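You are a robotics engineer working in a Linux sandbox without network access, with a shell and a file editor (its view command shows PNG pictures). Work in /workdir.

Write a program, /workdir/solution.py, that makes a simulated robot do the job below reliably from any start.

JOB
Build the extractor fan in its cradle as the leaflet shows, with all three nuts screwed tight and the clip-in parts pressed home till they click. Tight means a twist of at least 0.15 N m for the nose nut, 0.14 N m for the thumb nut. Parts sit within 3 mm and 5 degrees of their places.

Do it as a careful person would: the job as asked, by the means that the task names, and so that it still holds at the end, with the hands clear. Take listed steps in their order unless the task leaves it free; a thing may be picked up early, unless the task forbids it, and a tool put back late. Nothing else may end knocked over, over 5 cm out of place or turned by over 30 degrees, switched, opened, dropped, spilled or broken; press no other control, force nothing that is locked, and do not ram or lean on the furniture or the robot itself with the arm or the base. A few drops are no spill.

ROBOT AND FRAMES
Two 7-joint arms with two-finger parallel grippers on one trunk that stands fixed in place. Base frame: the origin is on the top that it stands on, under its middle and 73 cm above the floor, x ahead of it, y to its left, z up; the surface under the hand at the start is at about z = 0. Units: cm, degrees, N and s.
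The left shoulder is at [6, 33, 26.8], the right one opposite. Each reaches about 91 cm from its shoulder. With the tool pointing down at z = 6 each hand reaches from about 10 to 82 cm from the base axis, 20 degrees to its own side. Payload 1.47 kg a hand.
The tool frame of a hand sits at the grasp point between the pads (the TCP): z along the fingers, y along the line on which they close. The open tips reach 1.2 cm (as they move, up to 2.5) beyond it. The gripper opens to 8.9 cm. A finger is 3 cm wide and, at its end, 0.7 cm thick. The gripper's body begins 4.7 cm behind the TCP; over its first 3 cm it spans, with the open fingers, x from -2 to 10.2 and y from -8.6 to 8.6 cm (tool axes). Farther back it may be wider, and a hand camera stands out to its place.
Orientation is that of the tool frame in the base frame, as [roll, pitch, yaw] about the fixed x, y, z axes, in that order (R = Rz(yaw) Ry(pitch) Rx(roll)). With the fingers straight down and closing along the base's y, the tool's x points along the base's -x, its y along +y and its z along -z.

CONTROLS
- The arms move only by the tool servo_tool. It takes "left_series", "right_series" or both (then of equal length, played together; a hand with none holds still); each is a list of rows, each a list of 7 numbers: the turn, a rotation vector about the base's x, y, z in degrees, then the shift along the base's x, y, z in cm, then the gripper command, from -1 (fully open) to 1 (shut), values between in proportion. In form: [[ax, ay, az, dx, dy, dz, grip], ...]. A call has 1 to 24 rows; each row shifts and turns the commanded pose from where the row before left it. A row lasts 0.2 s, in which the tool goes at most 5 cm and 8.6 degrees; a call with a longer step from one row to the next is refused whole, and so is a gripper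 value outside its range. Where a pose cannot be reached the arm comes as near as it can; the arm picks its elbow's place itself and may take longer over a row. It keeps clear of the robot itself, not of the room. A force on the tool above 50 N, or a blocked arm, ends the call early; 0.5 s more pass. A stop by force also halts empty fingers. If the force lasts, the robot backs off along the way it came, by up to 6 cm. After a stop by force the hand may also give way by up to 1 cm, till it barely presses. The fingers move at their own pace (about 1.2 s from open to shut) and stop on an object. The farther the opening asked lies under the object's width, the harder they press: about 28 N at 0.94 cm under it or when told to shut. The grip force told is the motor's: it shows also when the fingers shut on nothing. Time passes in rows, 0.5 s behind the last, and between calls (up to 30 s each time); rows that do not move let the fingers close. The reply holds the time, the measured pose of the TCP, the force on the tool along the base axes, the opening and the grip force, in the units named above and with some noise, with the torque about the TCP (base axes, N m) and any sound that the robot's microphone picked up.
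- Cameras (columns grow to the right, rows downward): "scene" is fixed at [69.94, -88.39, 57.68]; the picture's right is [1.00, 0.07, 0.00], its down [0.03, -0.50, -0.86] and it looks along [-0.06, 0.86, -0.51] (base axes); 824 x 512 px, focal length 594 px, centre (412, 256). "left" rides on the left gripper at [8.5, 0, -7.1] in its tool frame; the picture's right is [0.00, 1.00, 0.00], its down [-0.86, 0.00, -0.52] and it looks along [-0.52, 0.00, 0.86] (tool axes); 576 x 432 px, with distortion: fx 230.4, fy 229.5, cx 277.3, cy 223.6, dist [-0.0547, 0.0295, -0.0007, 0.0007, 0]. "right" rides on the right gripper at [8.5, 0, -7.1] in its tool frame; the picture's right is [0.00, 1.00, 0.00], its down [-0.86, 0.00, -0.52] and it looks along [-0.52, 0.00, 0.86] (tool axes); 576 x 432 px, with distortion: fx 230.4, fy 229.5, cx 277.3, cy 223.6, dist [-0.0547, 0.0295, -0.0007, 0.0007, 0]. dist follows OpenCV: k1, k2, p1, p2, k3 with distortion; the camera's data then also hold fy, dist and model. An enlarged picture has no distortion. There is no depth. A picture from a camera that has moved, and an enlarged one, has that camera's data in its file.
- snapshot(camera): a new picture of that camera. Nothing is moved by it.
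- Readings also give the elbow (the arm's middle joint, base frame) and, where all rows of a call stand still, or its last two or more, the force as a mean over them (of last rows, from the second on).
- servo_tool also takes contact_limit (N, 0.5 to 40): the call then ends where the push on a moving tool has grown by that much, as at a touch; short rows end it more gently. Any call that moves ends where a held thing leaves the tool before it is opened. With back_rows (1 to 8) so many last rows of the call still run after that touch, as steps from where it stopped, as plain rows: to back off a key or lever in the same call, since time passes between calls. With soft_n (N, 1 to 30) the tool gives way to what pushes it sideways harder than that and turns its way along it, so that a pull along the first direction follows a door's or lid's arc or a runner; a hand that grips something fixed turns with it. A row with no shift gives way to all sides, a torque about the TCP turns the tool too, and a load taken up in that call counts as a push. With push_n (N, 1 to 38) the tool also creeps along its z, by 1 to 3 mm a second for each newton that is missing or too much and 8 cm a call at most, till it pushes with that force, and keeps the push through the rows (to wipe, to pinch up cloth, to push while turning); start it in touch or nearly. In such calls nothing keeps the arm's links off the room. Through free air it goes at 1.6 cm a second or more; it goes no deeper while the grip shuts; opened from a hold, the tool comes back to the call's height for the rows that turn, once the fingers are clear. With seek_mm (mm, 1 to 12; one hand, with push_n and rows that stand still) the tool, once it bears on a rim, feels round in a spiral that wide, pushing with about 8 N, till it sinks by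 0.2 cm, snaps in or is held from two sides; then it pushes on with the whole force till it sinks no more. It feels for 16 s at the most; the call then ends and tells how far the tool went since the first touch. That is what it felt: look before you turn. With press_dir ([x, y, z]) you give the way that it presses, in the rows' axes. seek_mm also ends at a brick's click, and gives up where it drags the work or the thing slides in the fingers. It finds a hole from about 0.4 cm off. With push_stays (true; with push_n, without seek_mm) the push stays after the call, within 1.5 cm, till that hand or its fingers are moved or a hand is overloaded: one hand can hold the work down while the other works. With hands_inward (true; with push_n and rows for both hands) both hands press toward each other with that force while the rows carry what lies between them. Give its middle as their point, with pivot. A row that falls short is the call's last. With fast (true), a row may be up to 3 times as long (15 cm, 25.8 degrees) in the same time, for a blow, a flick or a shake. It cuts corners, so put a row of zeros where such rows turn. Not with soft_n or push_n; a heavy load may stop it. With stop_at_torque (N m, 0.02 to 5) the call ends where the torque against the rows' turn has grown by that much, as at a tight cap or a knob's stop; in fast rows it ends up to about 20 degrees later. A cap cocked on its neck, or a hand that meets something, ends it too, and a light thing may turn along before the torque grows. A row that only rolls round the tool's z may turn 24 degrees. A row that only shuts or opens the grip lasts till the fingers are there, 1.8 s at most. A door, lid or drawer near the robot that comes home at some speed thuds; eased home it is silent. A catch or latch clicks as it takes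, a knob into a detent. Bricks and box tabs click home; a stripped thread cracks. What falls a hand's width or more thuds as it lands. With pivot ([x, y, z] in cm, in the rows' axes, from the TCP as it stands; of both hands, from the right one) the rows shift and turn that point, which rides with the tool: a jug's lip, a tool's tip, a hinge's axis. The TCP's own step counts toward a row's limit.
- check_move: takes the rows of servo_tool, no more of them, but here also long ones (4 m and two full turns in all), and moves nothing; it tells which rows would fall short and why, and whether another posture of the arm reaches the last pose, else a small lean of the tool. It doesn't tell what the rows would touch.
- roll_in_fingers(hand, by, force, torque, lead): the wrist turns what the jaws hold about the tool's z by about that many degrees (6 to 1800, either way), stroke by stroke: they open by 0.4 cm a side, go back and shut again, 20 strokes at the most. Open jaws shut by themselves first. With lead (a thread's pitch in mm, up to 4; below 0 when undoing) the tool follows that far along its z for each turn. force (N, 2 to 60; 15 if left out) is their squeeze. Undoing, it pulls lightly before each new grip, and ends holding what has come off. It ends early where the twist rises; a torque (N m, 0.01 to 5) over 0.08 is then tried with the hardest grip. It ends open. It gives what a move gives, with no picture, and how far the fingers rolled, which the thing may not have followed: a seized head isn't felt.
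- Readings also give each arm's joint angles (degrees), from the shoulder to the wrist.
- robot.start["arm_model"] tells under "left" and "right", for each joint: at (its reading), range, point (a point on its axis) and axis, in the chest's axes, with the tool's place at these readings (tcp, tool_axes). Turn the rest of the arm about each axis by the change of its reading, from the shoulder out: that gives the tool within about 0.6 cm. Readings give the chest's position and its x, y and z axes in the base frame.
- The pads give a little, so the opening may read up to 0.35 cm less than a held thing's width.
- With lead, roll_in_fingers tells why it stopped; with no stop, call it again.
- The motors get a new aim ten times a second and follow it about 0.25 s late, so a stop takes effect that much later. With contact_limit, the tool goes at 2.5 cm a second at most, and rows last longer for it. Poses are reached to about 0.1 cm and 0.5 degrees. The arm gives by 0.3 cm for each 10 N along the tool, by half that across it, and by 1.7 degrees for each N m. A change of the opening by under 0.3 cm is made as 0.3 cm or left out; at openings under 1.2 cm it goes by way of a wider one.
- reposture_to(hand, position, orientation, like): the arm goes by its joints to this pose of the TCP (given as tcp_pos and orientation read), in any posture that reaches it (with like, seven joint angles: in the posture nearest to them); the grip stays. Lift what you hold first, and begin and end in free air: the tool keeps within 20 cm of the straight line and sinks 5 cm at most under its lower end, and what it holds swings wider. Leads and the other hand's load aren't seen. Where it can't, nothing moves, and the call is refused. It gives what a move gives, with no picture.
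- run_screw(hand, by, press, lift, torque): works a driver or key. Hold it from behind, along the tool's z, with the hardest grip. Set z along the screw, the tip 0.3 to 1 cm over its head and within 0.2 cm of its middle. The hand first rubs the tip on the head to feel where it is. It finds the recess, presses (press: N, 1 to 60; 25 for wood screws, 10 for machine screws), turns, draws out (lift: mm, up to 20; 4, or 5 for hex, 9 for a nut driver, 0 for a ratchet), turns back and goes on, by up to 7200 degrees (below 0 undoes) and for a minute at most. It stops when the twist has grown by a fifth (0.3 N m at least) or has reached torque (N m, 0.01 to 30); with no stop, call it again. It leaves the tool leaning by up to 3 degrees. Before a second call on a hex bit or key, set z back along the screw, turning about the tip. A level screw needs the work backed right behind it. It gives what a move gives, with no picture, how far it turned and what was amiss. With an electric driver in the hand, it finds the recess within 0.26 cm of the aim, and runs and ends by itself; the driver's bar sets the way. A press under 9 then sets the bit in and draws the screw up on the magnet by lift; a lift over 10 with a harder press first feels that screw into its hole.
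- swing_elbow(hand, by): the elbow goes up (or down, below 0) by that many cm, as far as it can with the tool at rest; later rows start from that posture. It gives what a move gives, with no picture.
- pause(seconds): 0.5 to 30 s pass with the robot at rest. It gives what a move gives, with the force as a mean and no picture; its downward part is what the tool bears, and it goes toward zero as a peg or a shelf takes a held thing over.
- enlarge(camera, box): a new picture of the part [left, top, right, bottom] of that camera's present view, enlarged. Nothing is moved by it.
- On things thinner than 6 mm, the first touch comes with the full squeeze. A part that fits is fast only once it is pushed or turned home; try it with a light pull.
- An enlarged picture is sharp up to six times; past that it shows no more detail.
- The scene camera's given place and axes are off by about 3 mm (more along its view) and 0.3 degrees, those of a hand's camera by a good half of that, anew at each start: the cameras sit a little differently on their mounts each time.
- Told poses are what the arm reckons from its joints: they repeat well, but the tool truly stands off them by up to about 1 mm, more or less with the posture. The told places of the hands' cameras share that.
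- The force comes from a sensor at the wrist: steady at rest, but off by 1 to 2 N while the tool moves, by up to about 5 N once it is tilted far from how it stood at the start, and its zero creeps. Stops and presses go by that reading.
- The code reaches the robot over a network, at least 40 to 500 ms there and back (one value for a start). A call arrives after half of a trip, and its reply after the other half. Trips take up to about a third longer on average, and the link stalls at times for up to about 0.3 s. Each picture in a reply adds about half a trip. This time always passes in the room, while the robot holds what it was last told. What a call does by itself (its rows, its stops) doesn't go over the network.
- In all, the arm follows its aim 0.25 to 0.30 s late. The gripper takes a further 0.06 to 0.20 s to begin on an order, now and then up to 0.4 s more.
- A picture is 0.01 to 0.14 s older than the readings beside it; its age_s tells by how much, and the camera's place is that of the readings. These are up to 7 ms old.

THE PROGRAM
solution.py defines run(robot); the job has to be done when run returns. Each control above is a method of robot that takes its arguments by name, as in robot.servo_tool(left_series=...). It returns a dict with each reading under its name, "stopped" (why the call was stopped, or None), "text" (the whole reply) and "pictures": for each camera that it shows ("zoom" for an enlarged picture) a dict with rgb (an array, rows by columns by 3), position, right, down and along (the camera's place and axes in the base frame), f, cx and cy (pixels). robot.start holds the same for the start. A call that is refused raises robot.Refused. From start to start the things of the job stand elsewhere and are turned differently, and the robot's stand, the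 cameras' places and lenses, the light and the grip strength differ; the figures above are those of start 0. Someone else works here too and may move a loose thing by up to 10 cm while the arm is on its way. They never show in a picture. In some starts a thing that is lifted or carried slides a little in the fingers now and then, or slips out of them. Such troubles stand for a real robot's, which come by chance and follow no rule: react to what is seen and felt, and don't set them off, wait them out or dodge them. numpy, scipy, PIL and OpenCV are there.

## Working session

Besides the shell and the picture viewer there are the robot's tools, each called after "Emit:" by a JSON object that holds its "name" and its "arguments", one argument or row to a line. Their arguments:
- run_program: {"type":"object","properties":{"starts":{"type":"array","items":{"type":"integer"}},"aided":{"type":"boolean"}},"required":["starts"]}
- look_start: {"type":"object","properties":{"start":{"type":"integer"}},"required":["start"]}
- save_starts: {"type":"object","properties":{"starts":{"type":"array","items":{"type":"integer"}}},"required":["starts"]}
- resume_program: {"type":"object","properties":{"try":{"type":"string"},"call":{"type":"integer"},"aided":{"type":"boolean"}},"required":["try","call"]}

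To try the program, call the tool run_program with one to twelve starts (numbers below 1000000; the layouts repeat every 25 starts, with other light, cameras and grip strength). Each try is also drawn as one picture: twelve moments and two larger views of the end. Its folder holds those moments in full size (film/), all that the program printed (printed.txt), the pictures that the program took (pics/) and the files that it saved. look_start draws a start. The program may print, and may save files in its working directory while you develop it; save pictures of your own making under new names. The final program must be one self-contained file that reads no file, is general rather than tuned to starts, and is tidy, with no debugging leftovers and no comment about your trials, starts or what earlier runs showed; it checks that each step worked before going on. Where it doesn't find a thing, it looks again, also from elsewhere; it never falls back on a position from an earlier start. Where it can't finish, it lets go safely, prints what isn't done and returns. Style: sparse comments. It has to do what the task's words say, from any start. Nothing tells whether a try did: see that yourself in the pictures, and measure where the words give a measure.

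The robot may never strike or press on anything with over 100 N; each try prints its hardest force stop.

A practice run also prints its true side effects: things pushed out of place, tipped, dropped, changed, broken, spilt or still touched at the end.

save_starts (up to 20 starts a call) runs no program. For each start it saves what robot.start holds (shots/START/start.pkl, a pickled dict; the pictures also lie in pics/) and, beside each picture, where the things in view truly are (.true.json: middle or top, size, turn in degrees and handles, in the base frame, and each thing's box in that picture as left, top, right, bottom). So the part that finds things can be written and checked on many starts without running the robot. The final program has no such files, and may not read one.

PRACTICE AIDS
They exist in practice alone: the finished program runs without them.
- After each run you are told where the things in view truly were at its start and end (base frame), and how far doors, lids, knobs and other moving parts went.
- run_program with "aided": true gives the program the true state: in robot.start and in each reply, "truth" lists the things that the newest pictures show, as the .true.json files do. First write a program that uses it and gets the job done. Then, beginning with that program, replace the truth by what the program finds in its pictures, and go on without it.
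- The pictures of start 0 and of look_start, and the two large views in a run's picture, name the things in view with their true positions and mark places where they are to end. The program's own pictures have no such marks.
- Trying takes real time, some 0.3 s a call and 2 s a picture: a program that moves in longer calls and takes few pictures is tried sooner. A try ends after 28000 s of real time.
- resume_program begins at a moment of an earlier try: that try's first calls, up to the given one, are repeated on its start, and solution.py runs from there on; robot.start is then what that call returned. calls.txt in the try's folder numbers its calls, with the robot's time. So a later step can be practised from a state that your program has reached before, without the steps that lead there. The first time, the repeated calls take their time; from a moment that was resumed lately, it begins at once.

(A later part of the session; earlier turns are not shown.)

View /tmp/sheet_110_21.png

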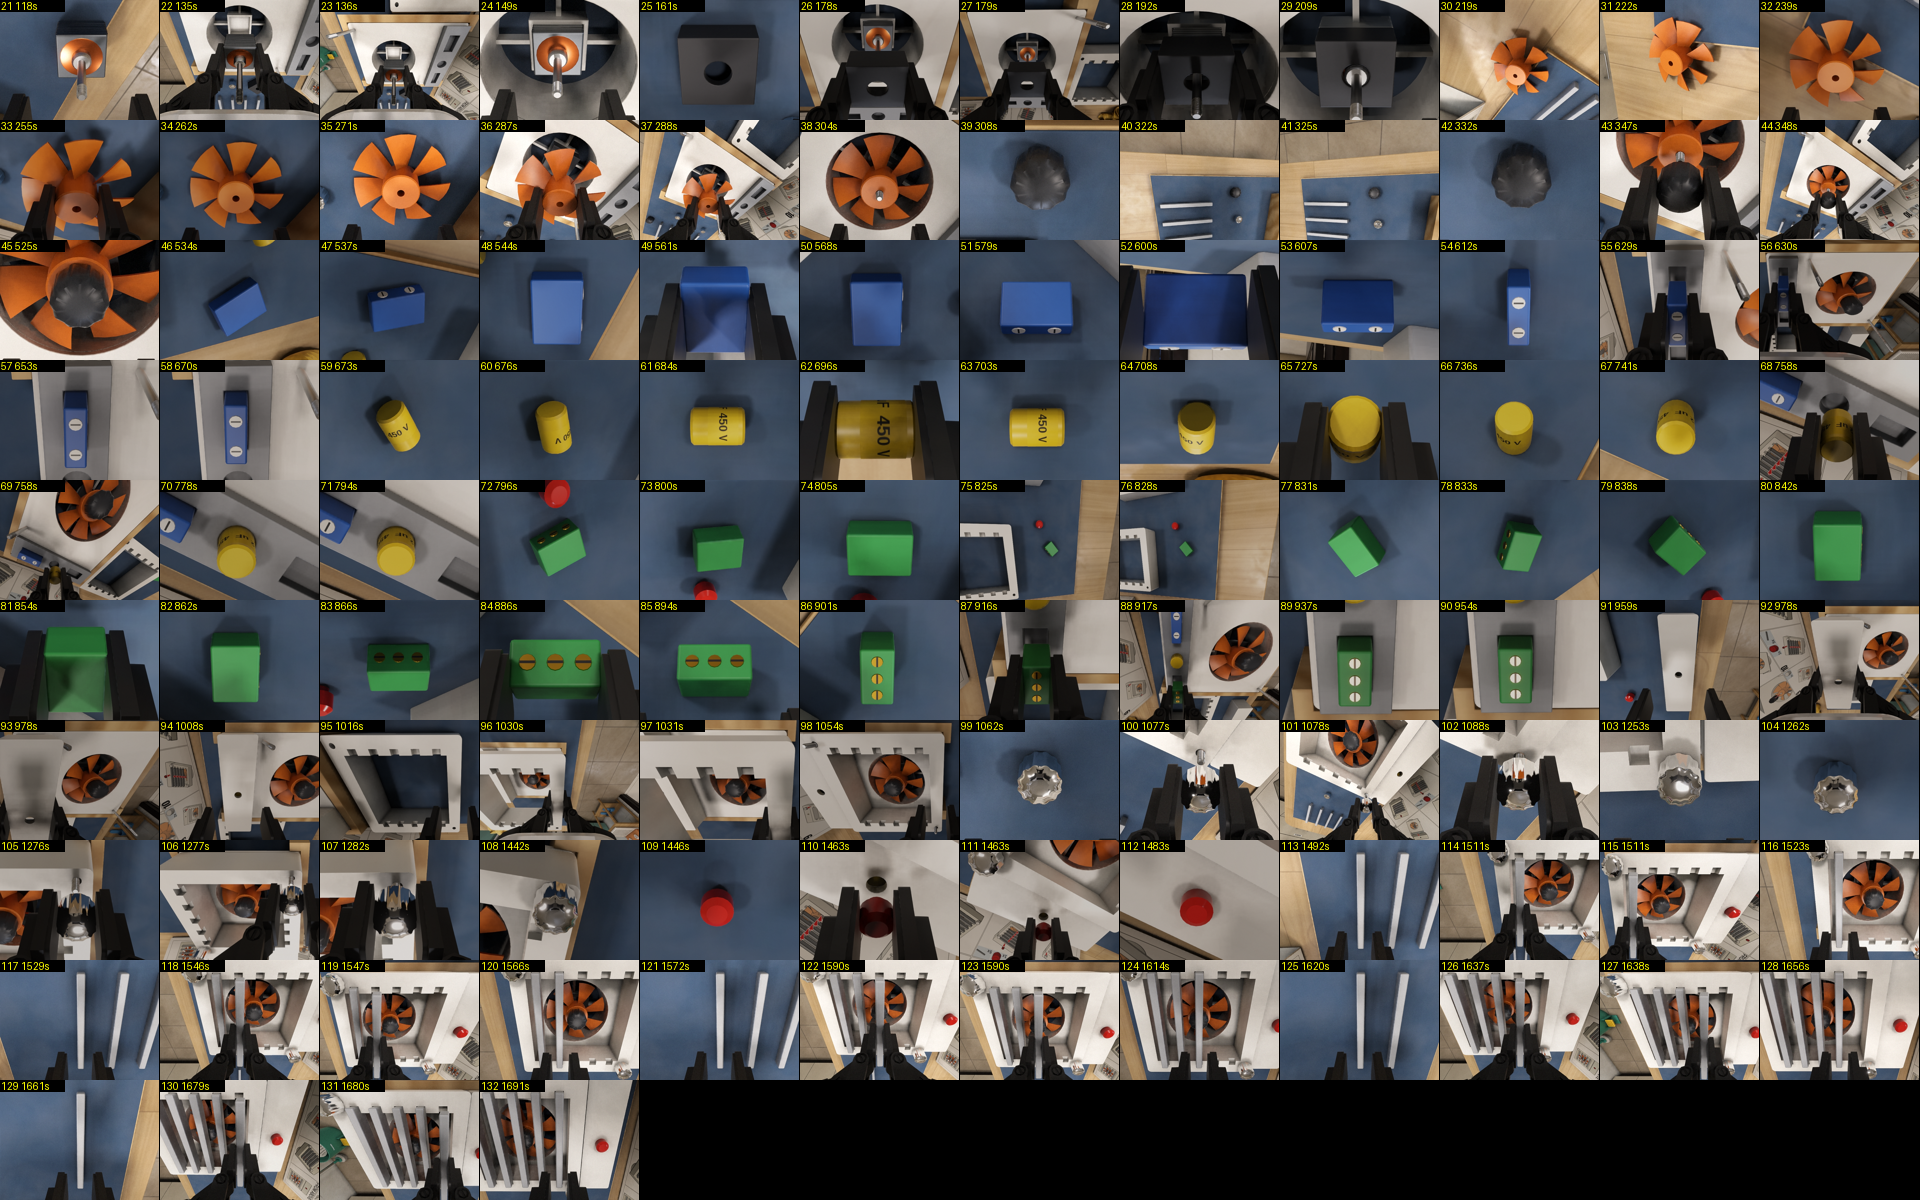

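View /tmp/sheet_104_21.png

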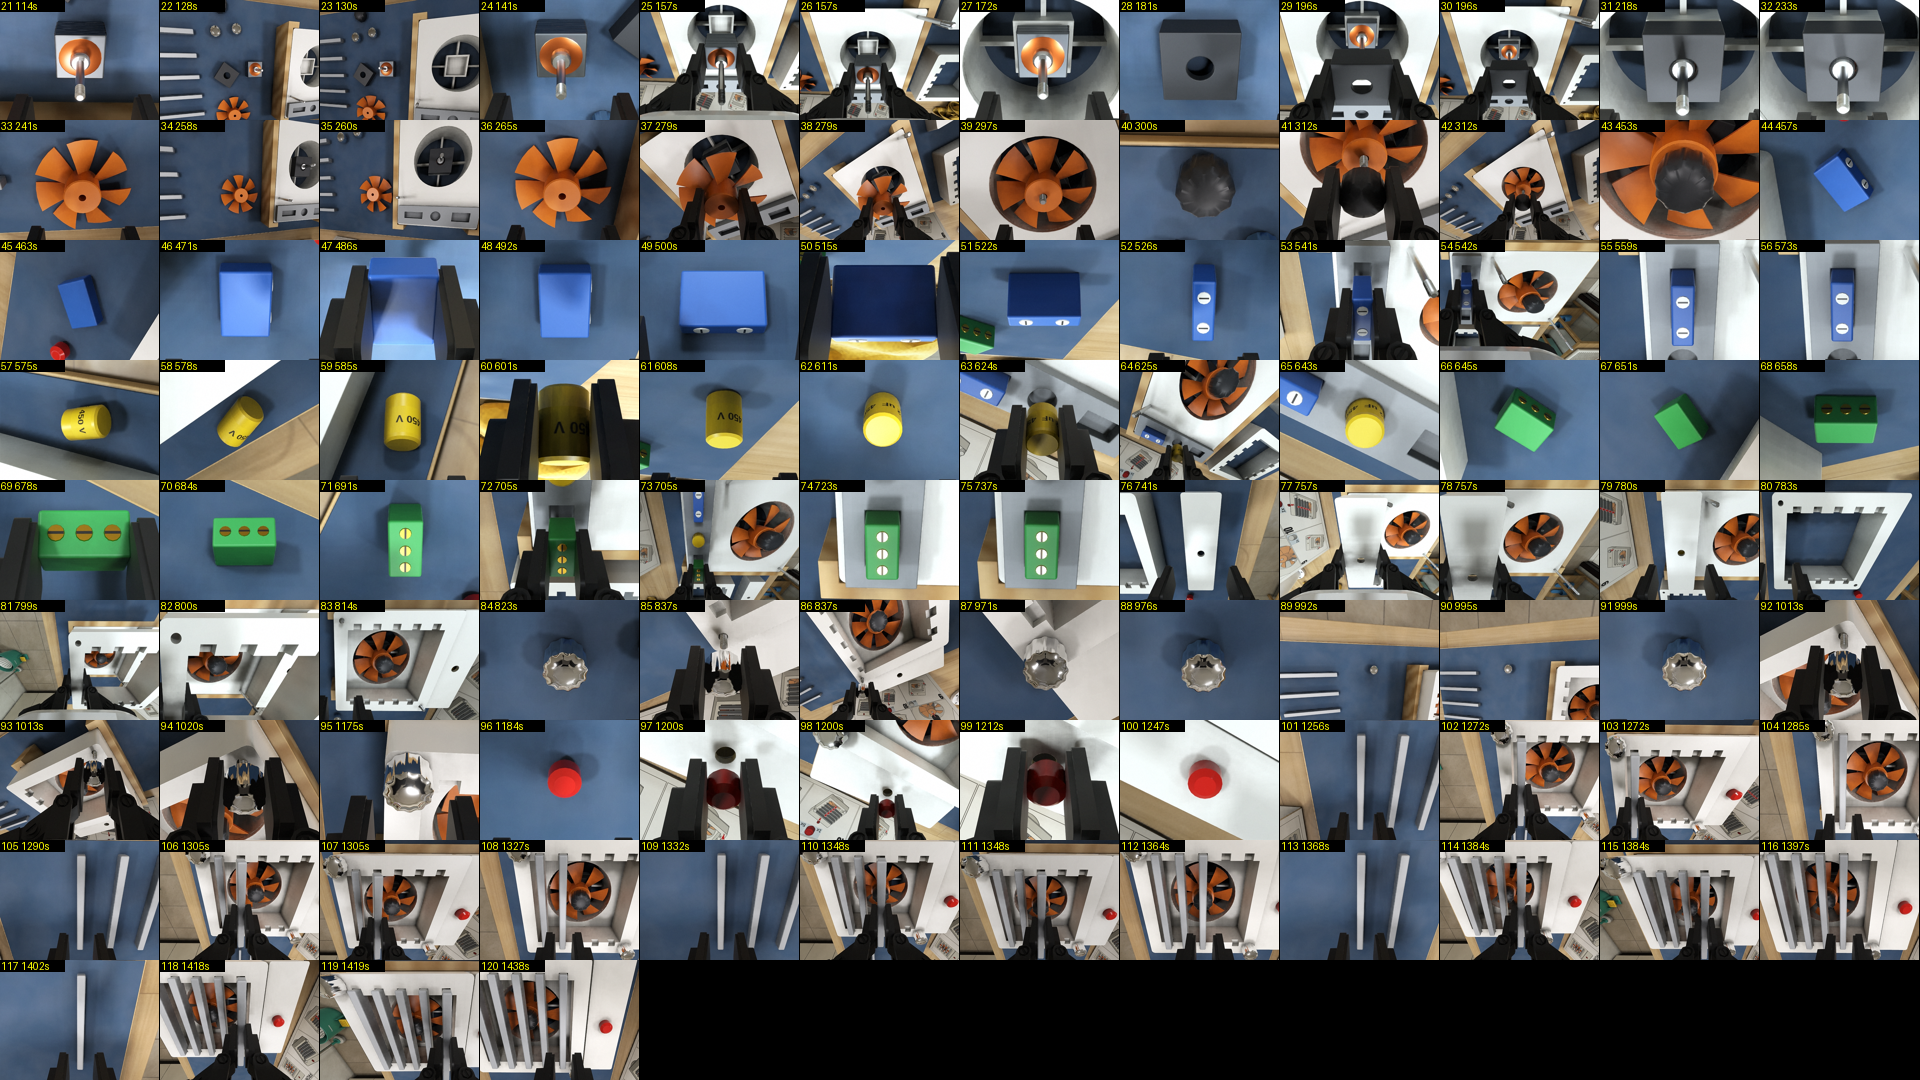

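View /tmp/sheet_106_21.png

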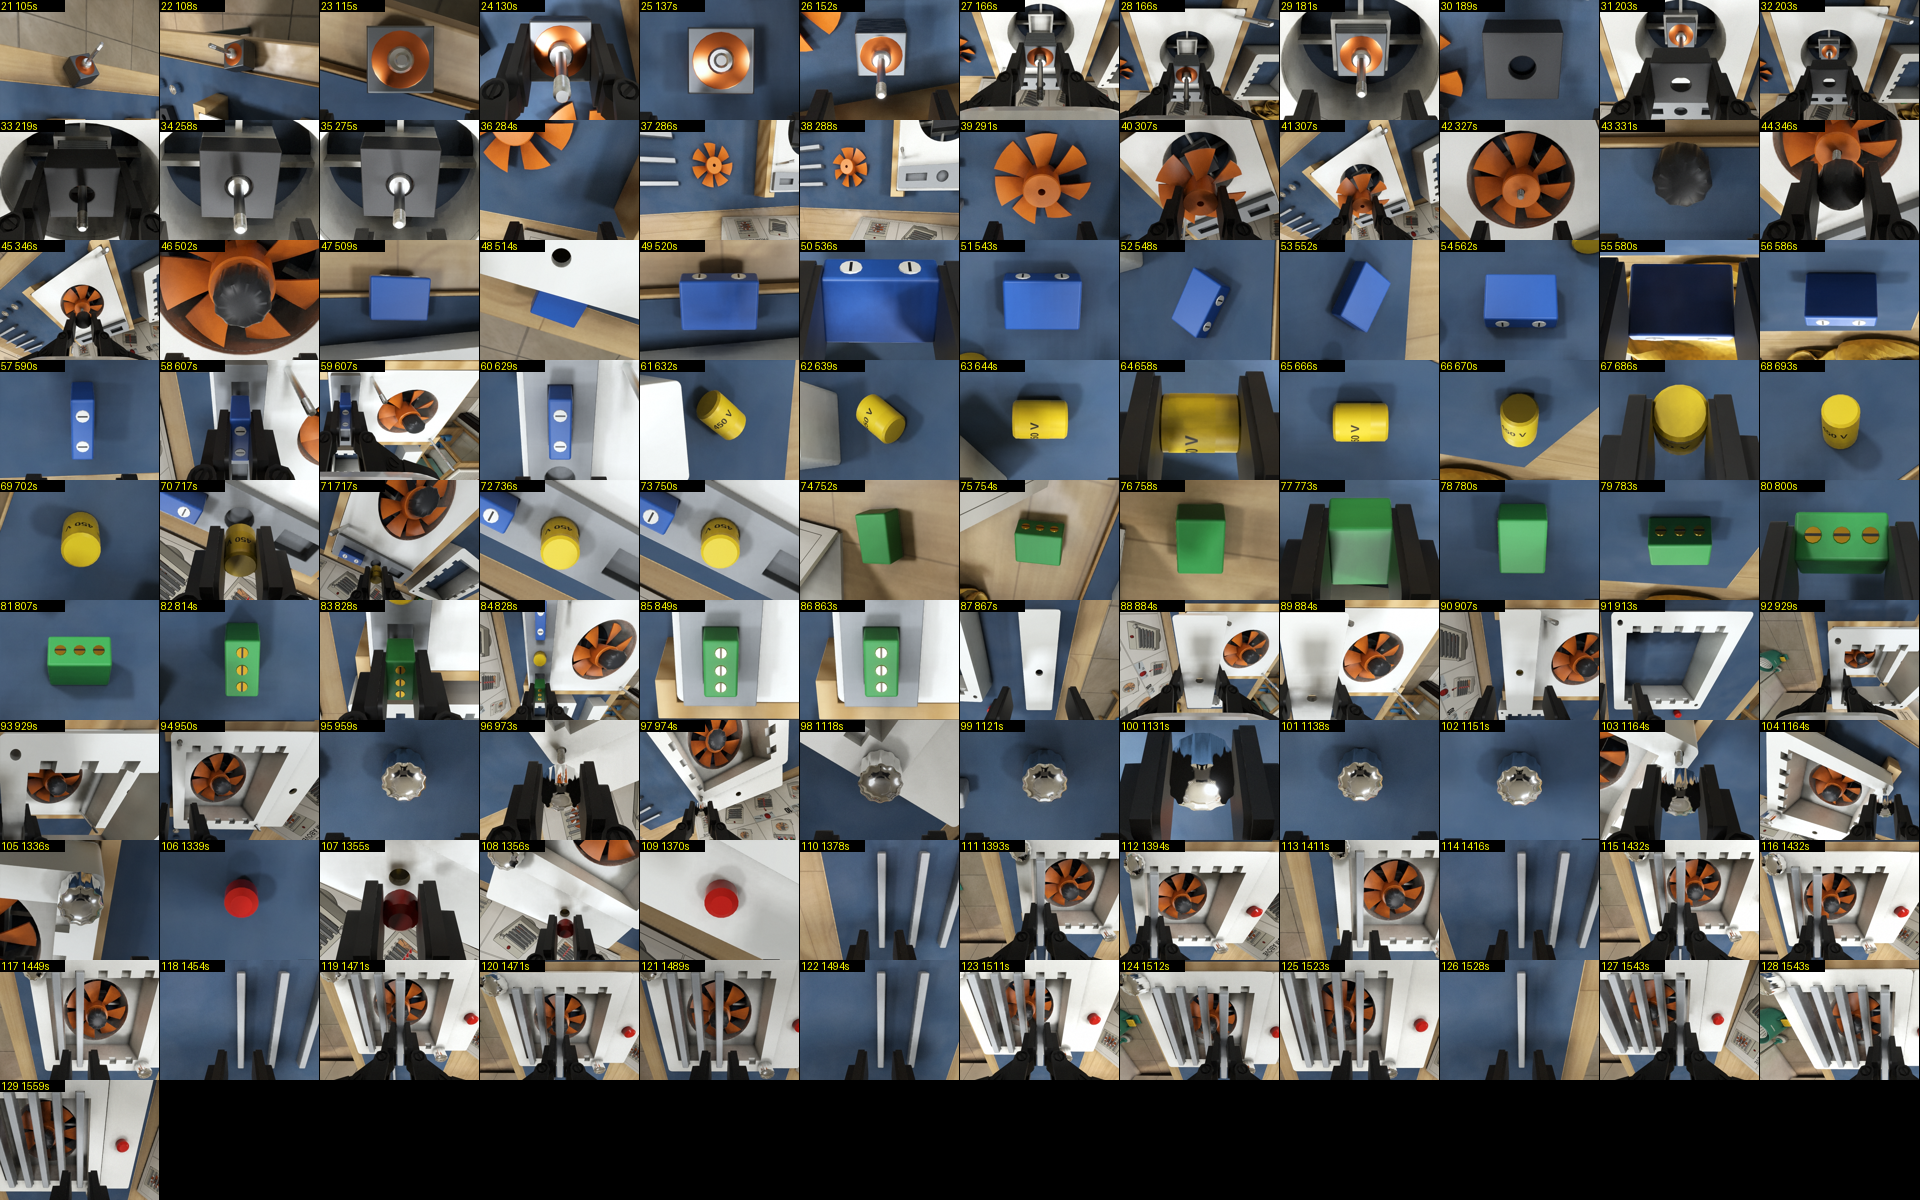

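View /tmp/sheet_107_21.png

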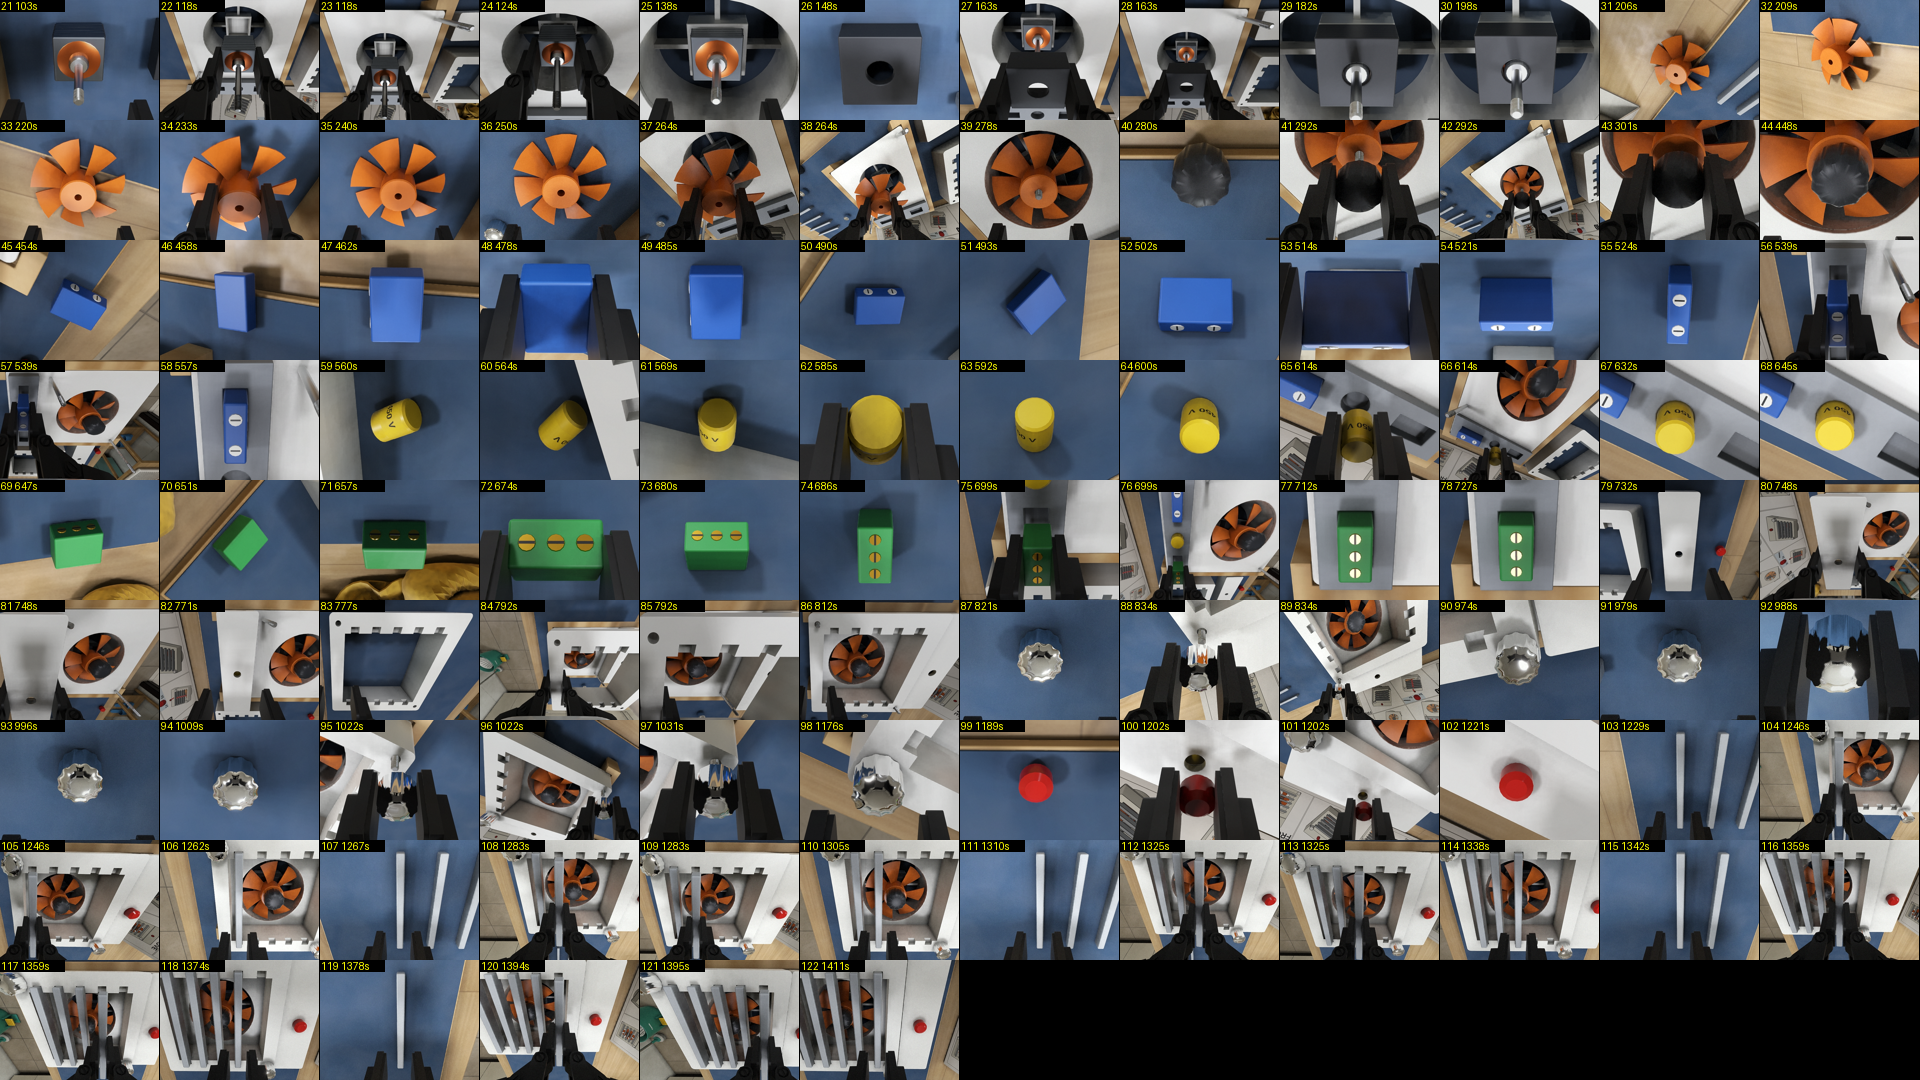

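View /tmp/sheet_108_21.png

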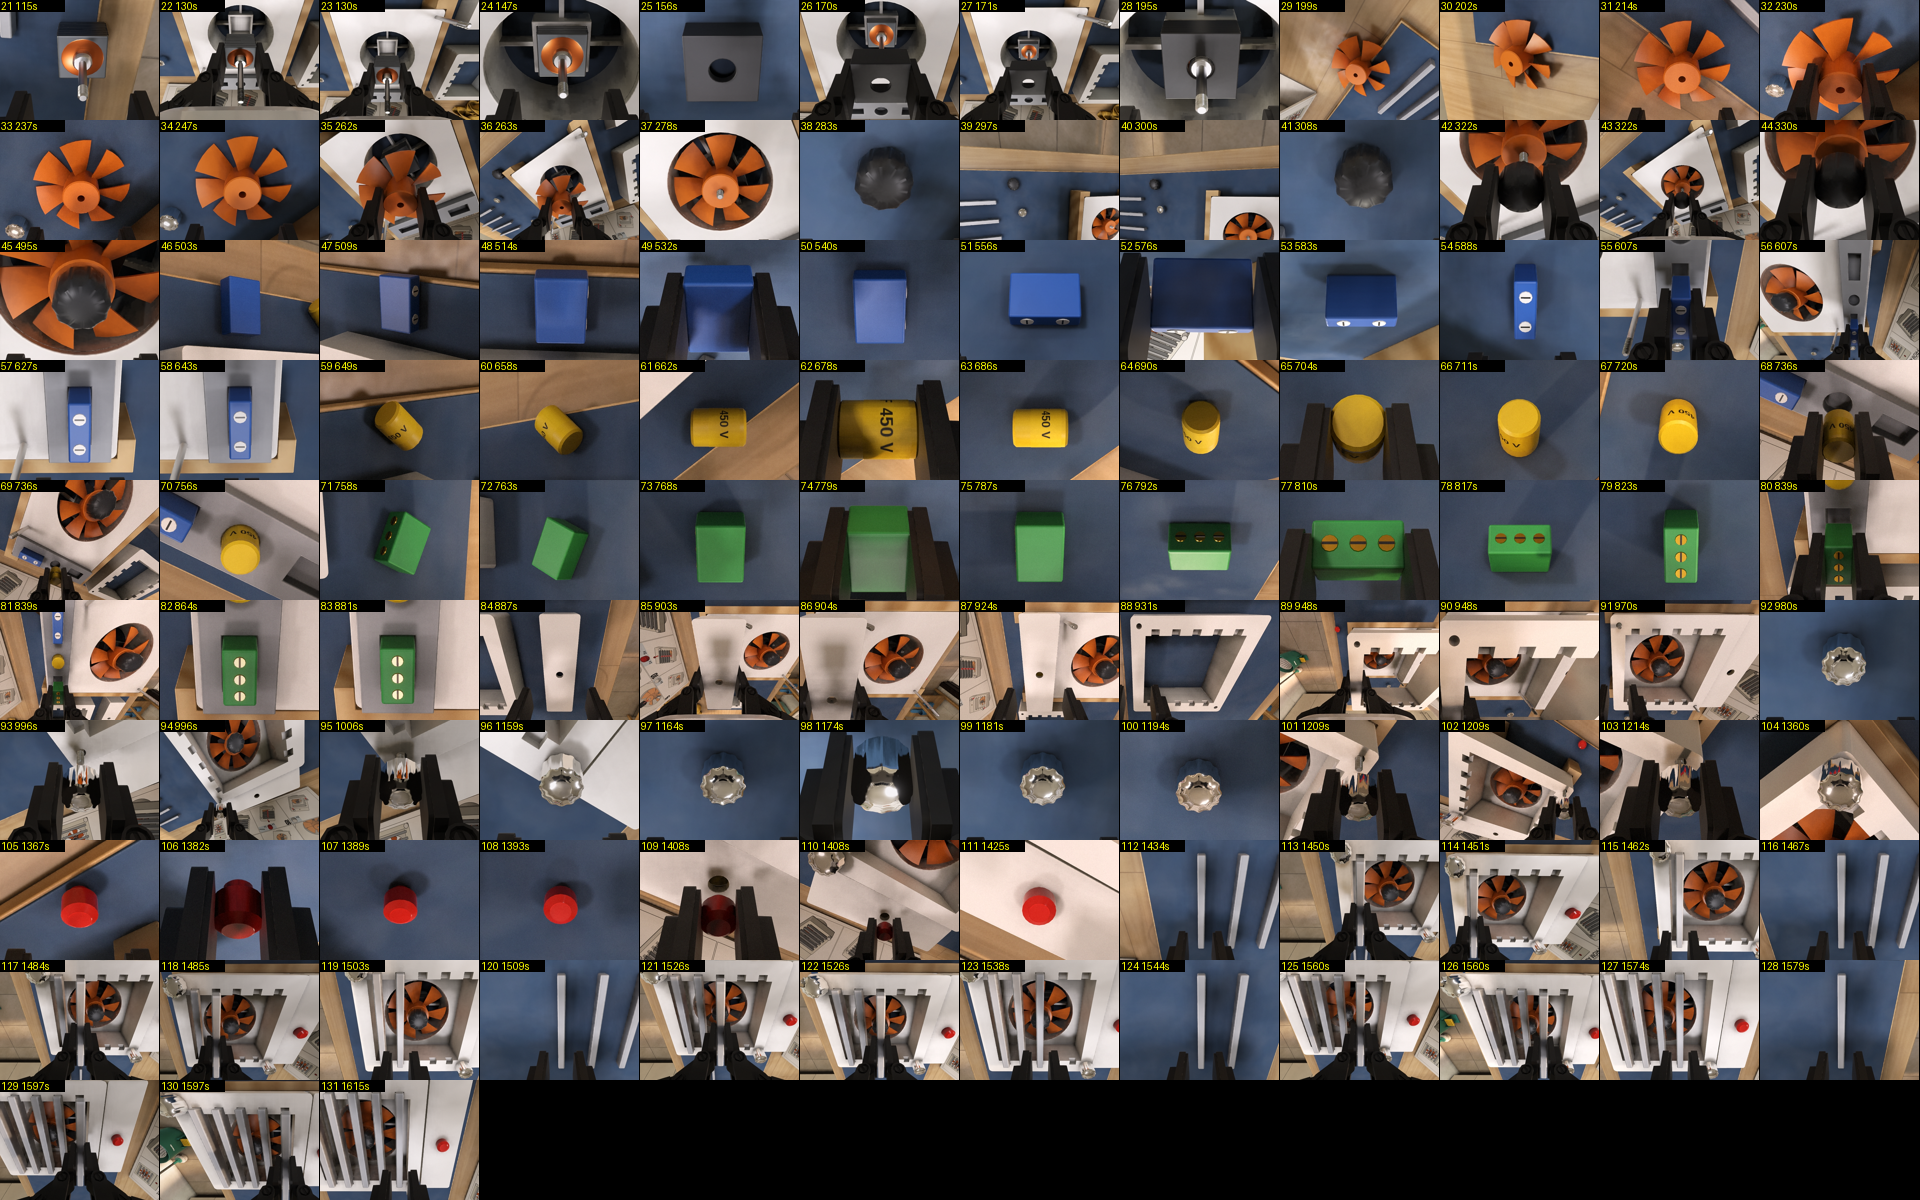

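View /tmp/sheet_109_21.png

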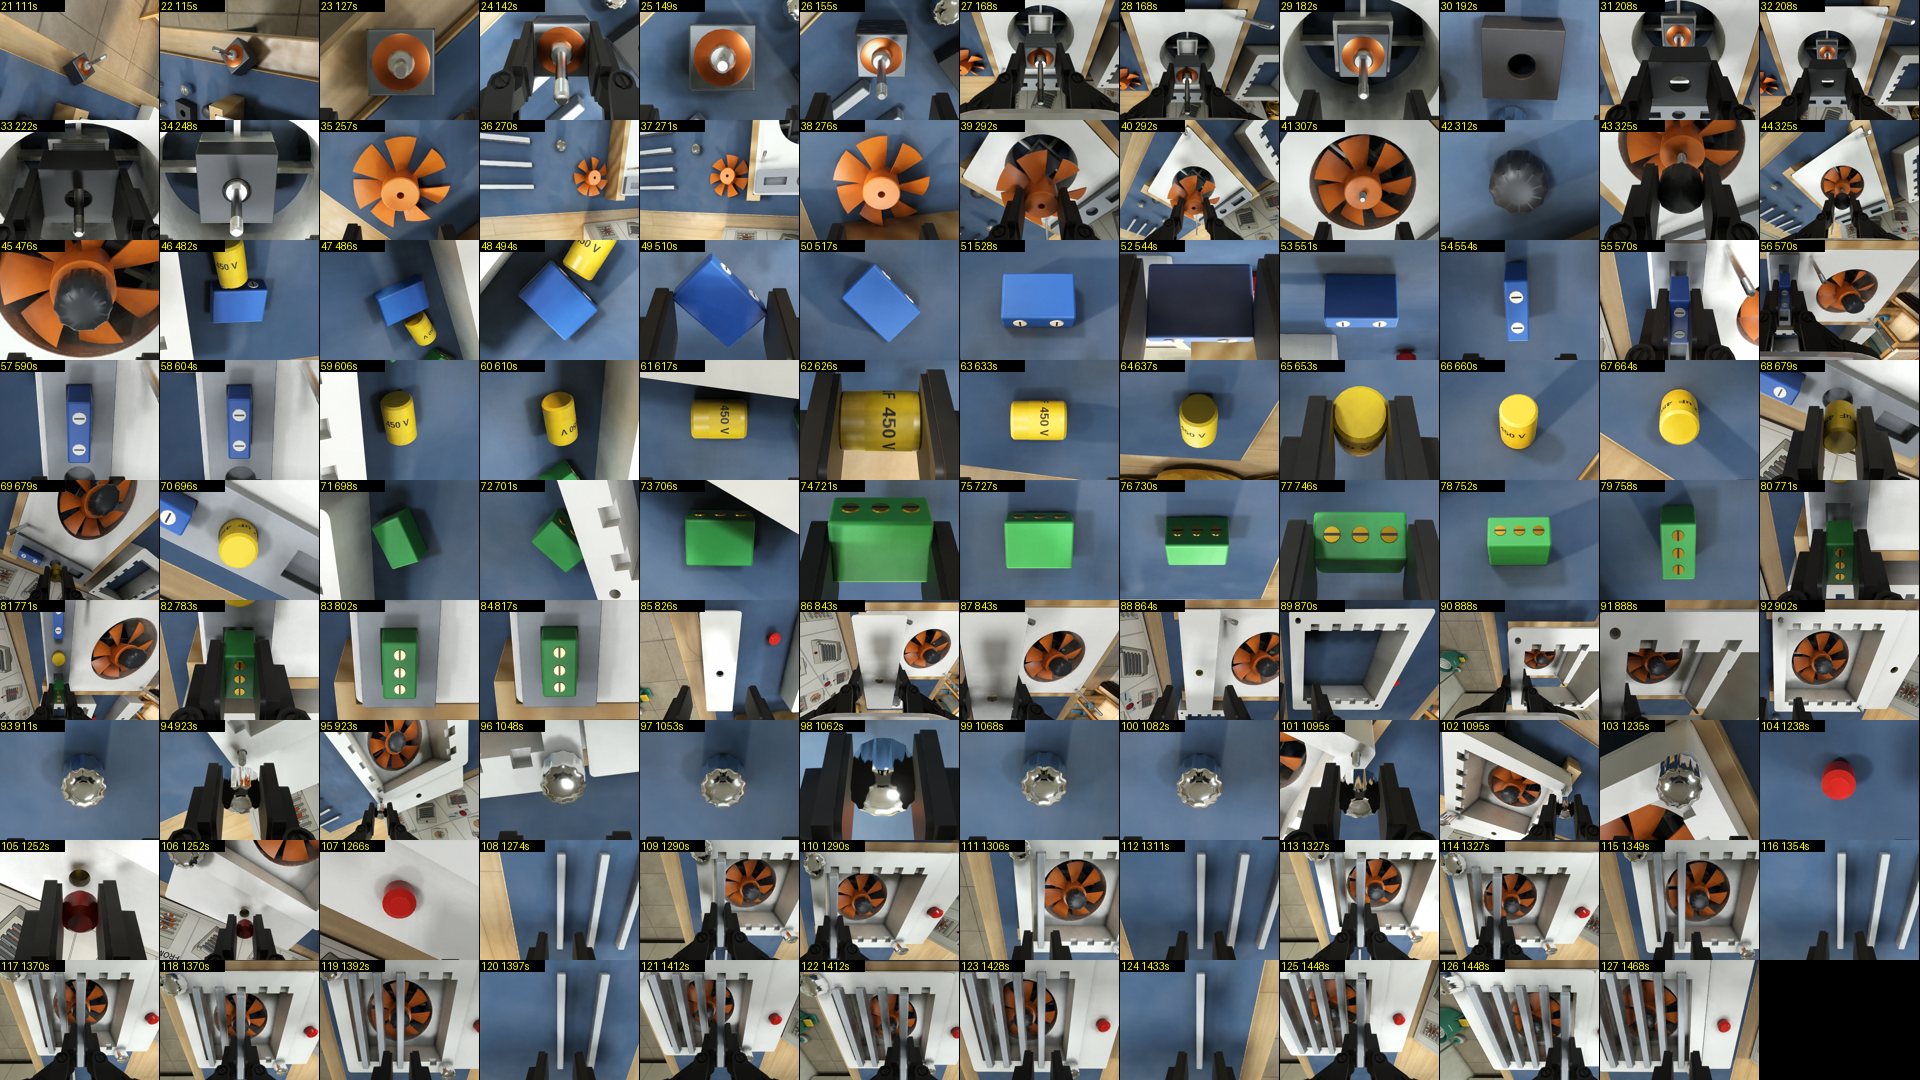

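View /tmp/sheet_112_21.png

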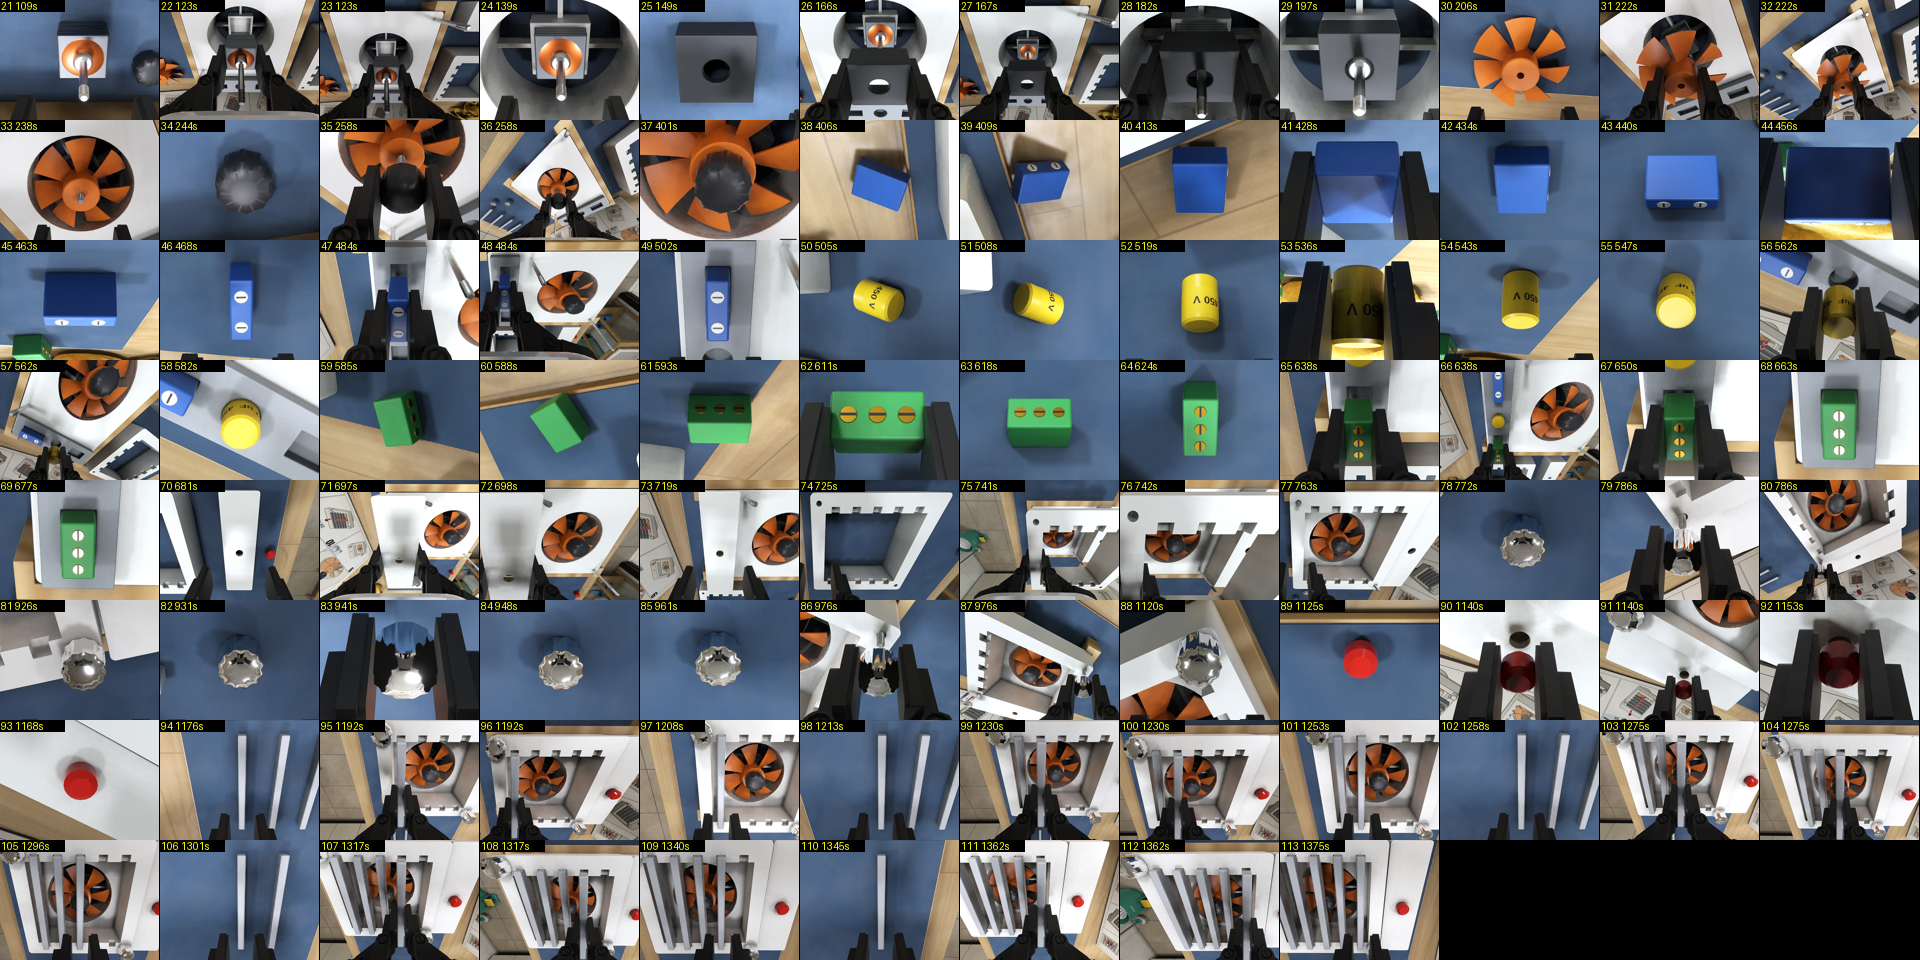

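View /tmp/sheet_111_21.png

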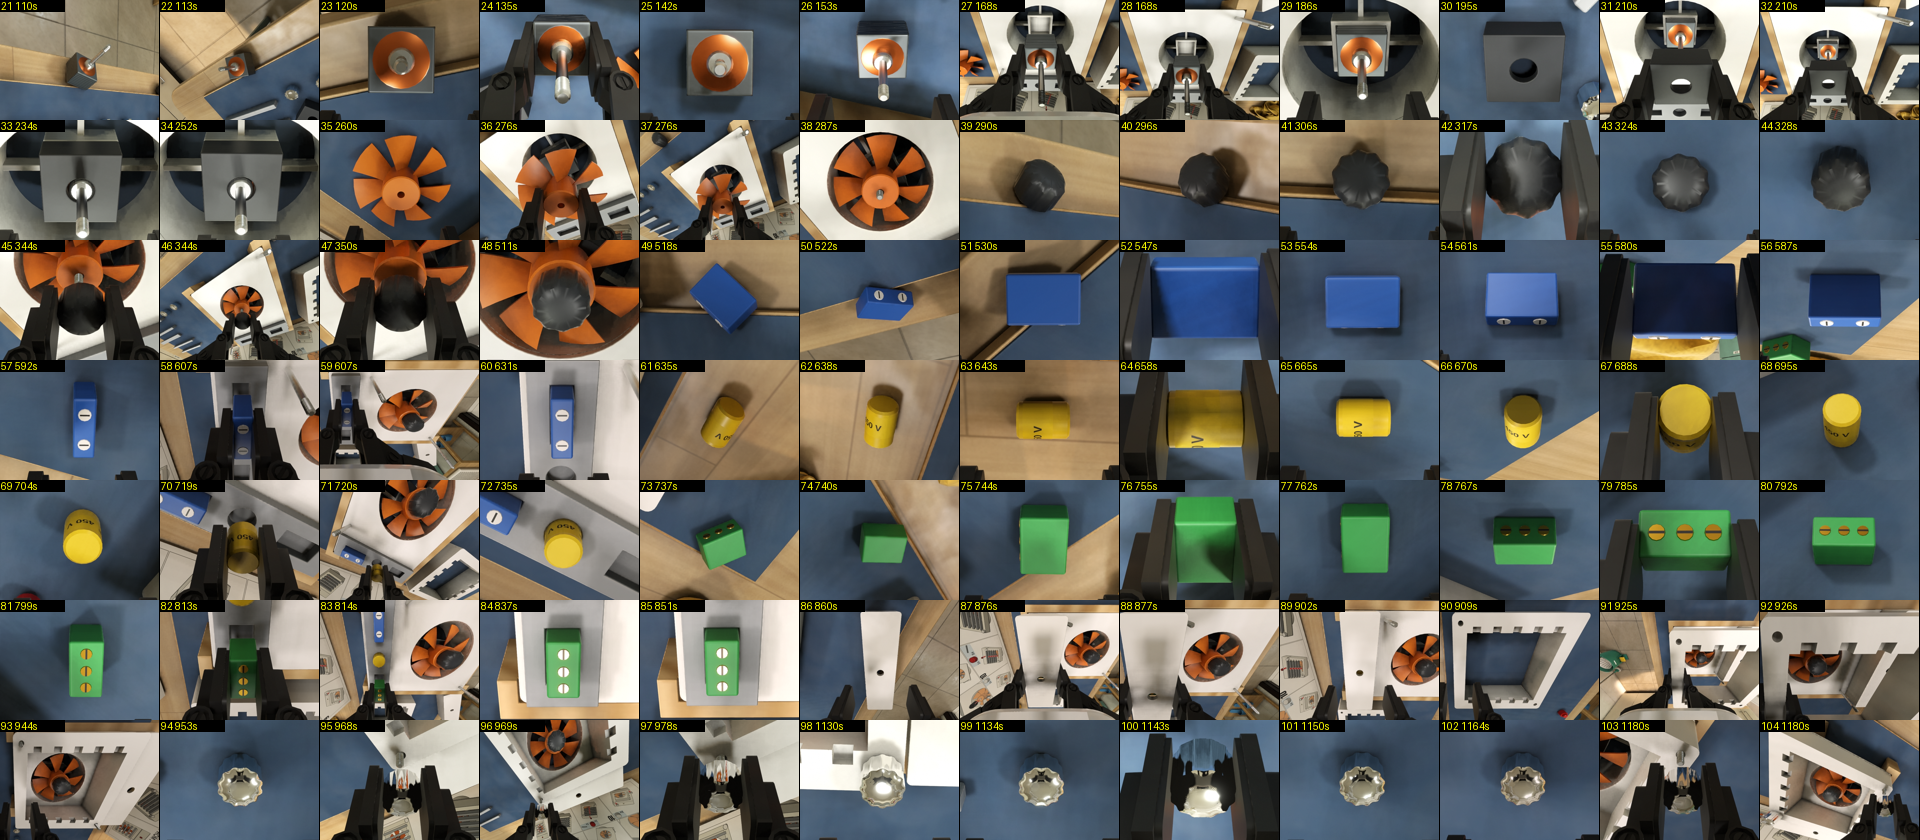

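View /tmp/sheet_113_21.png

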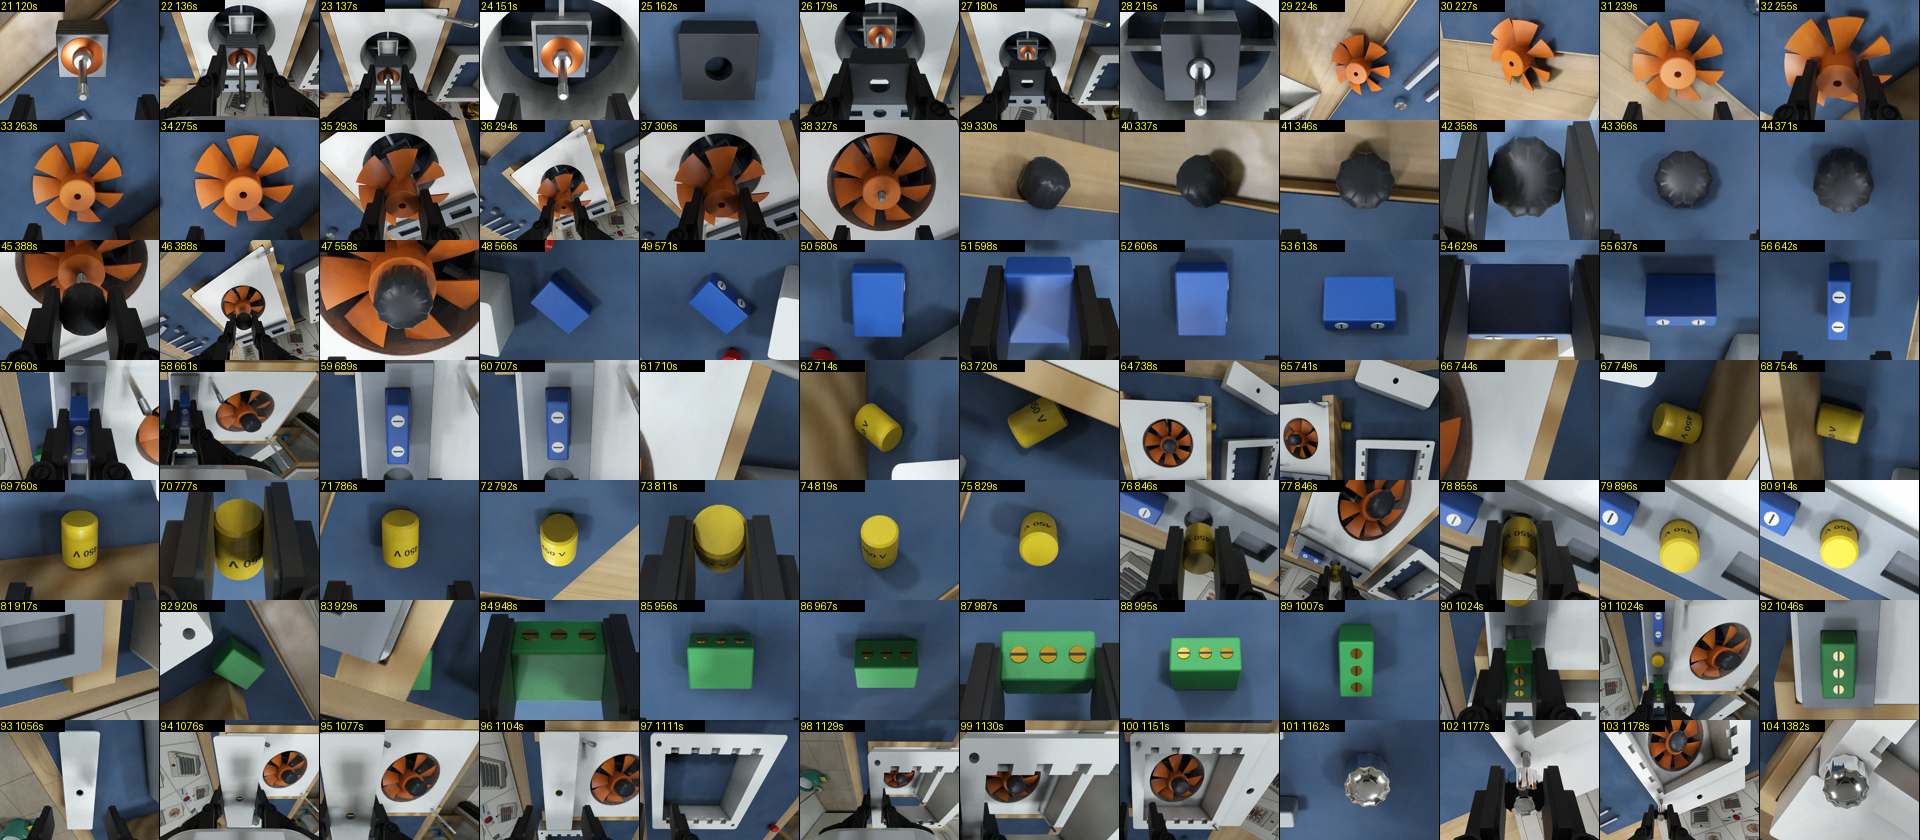

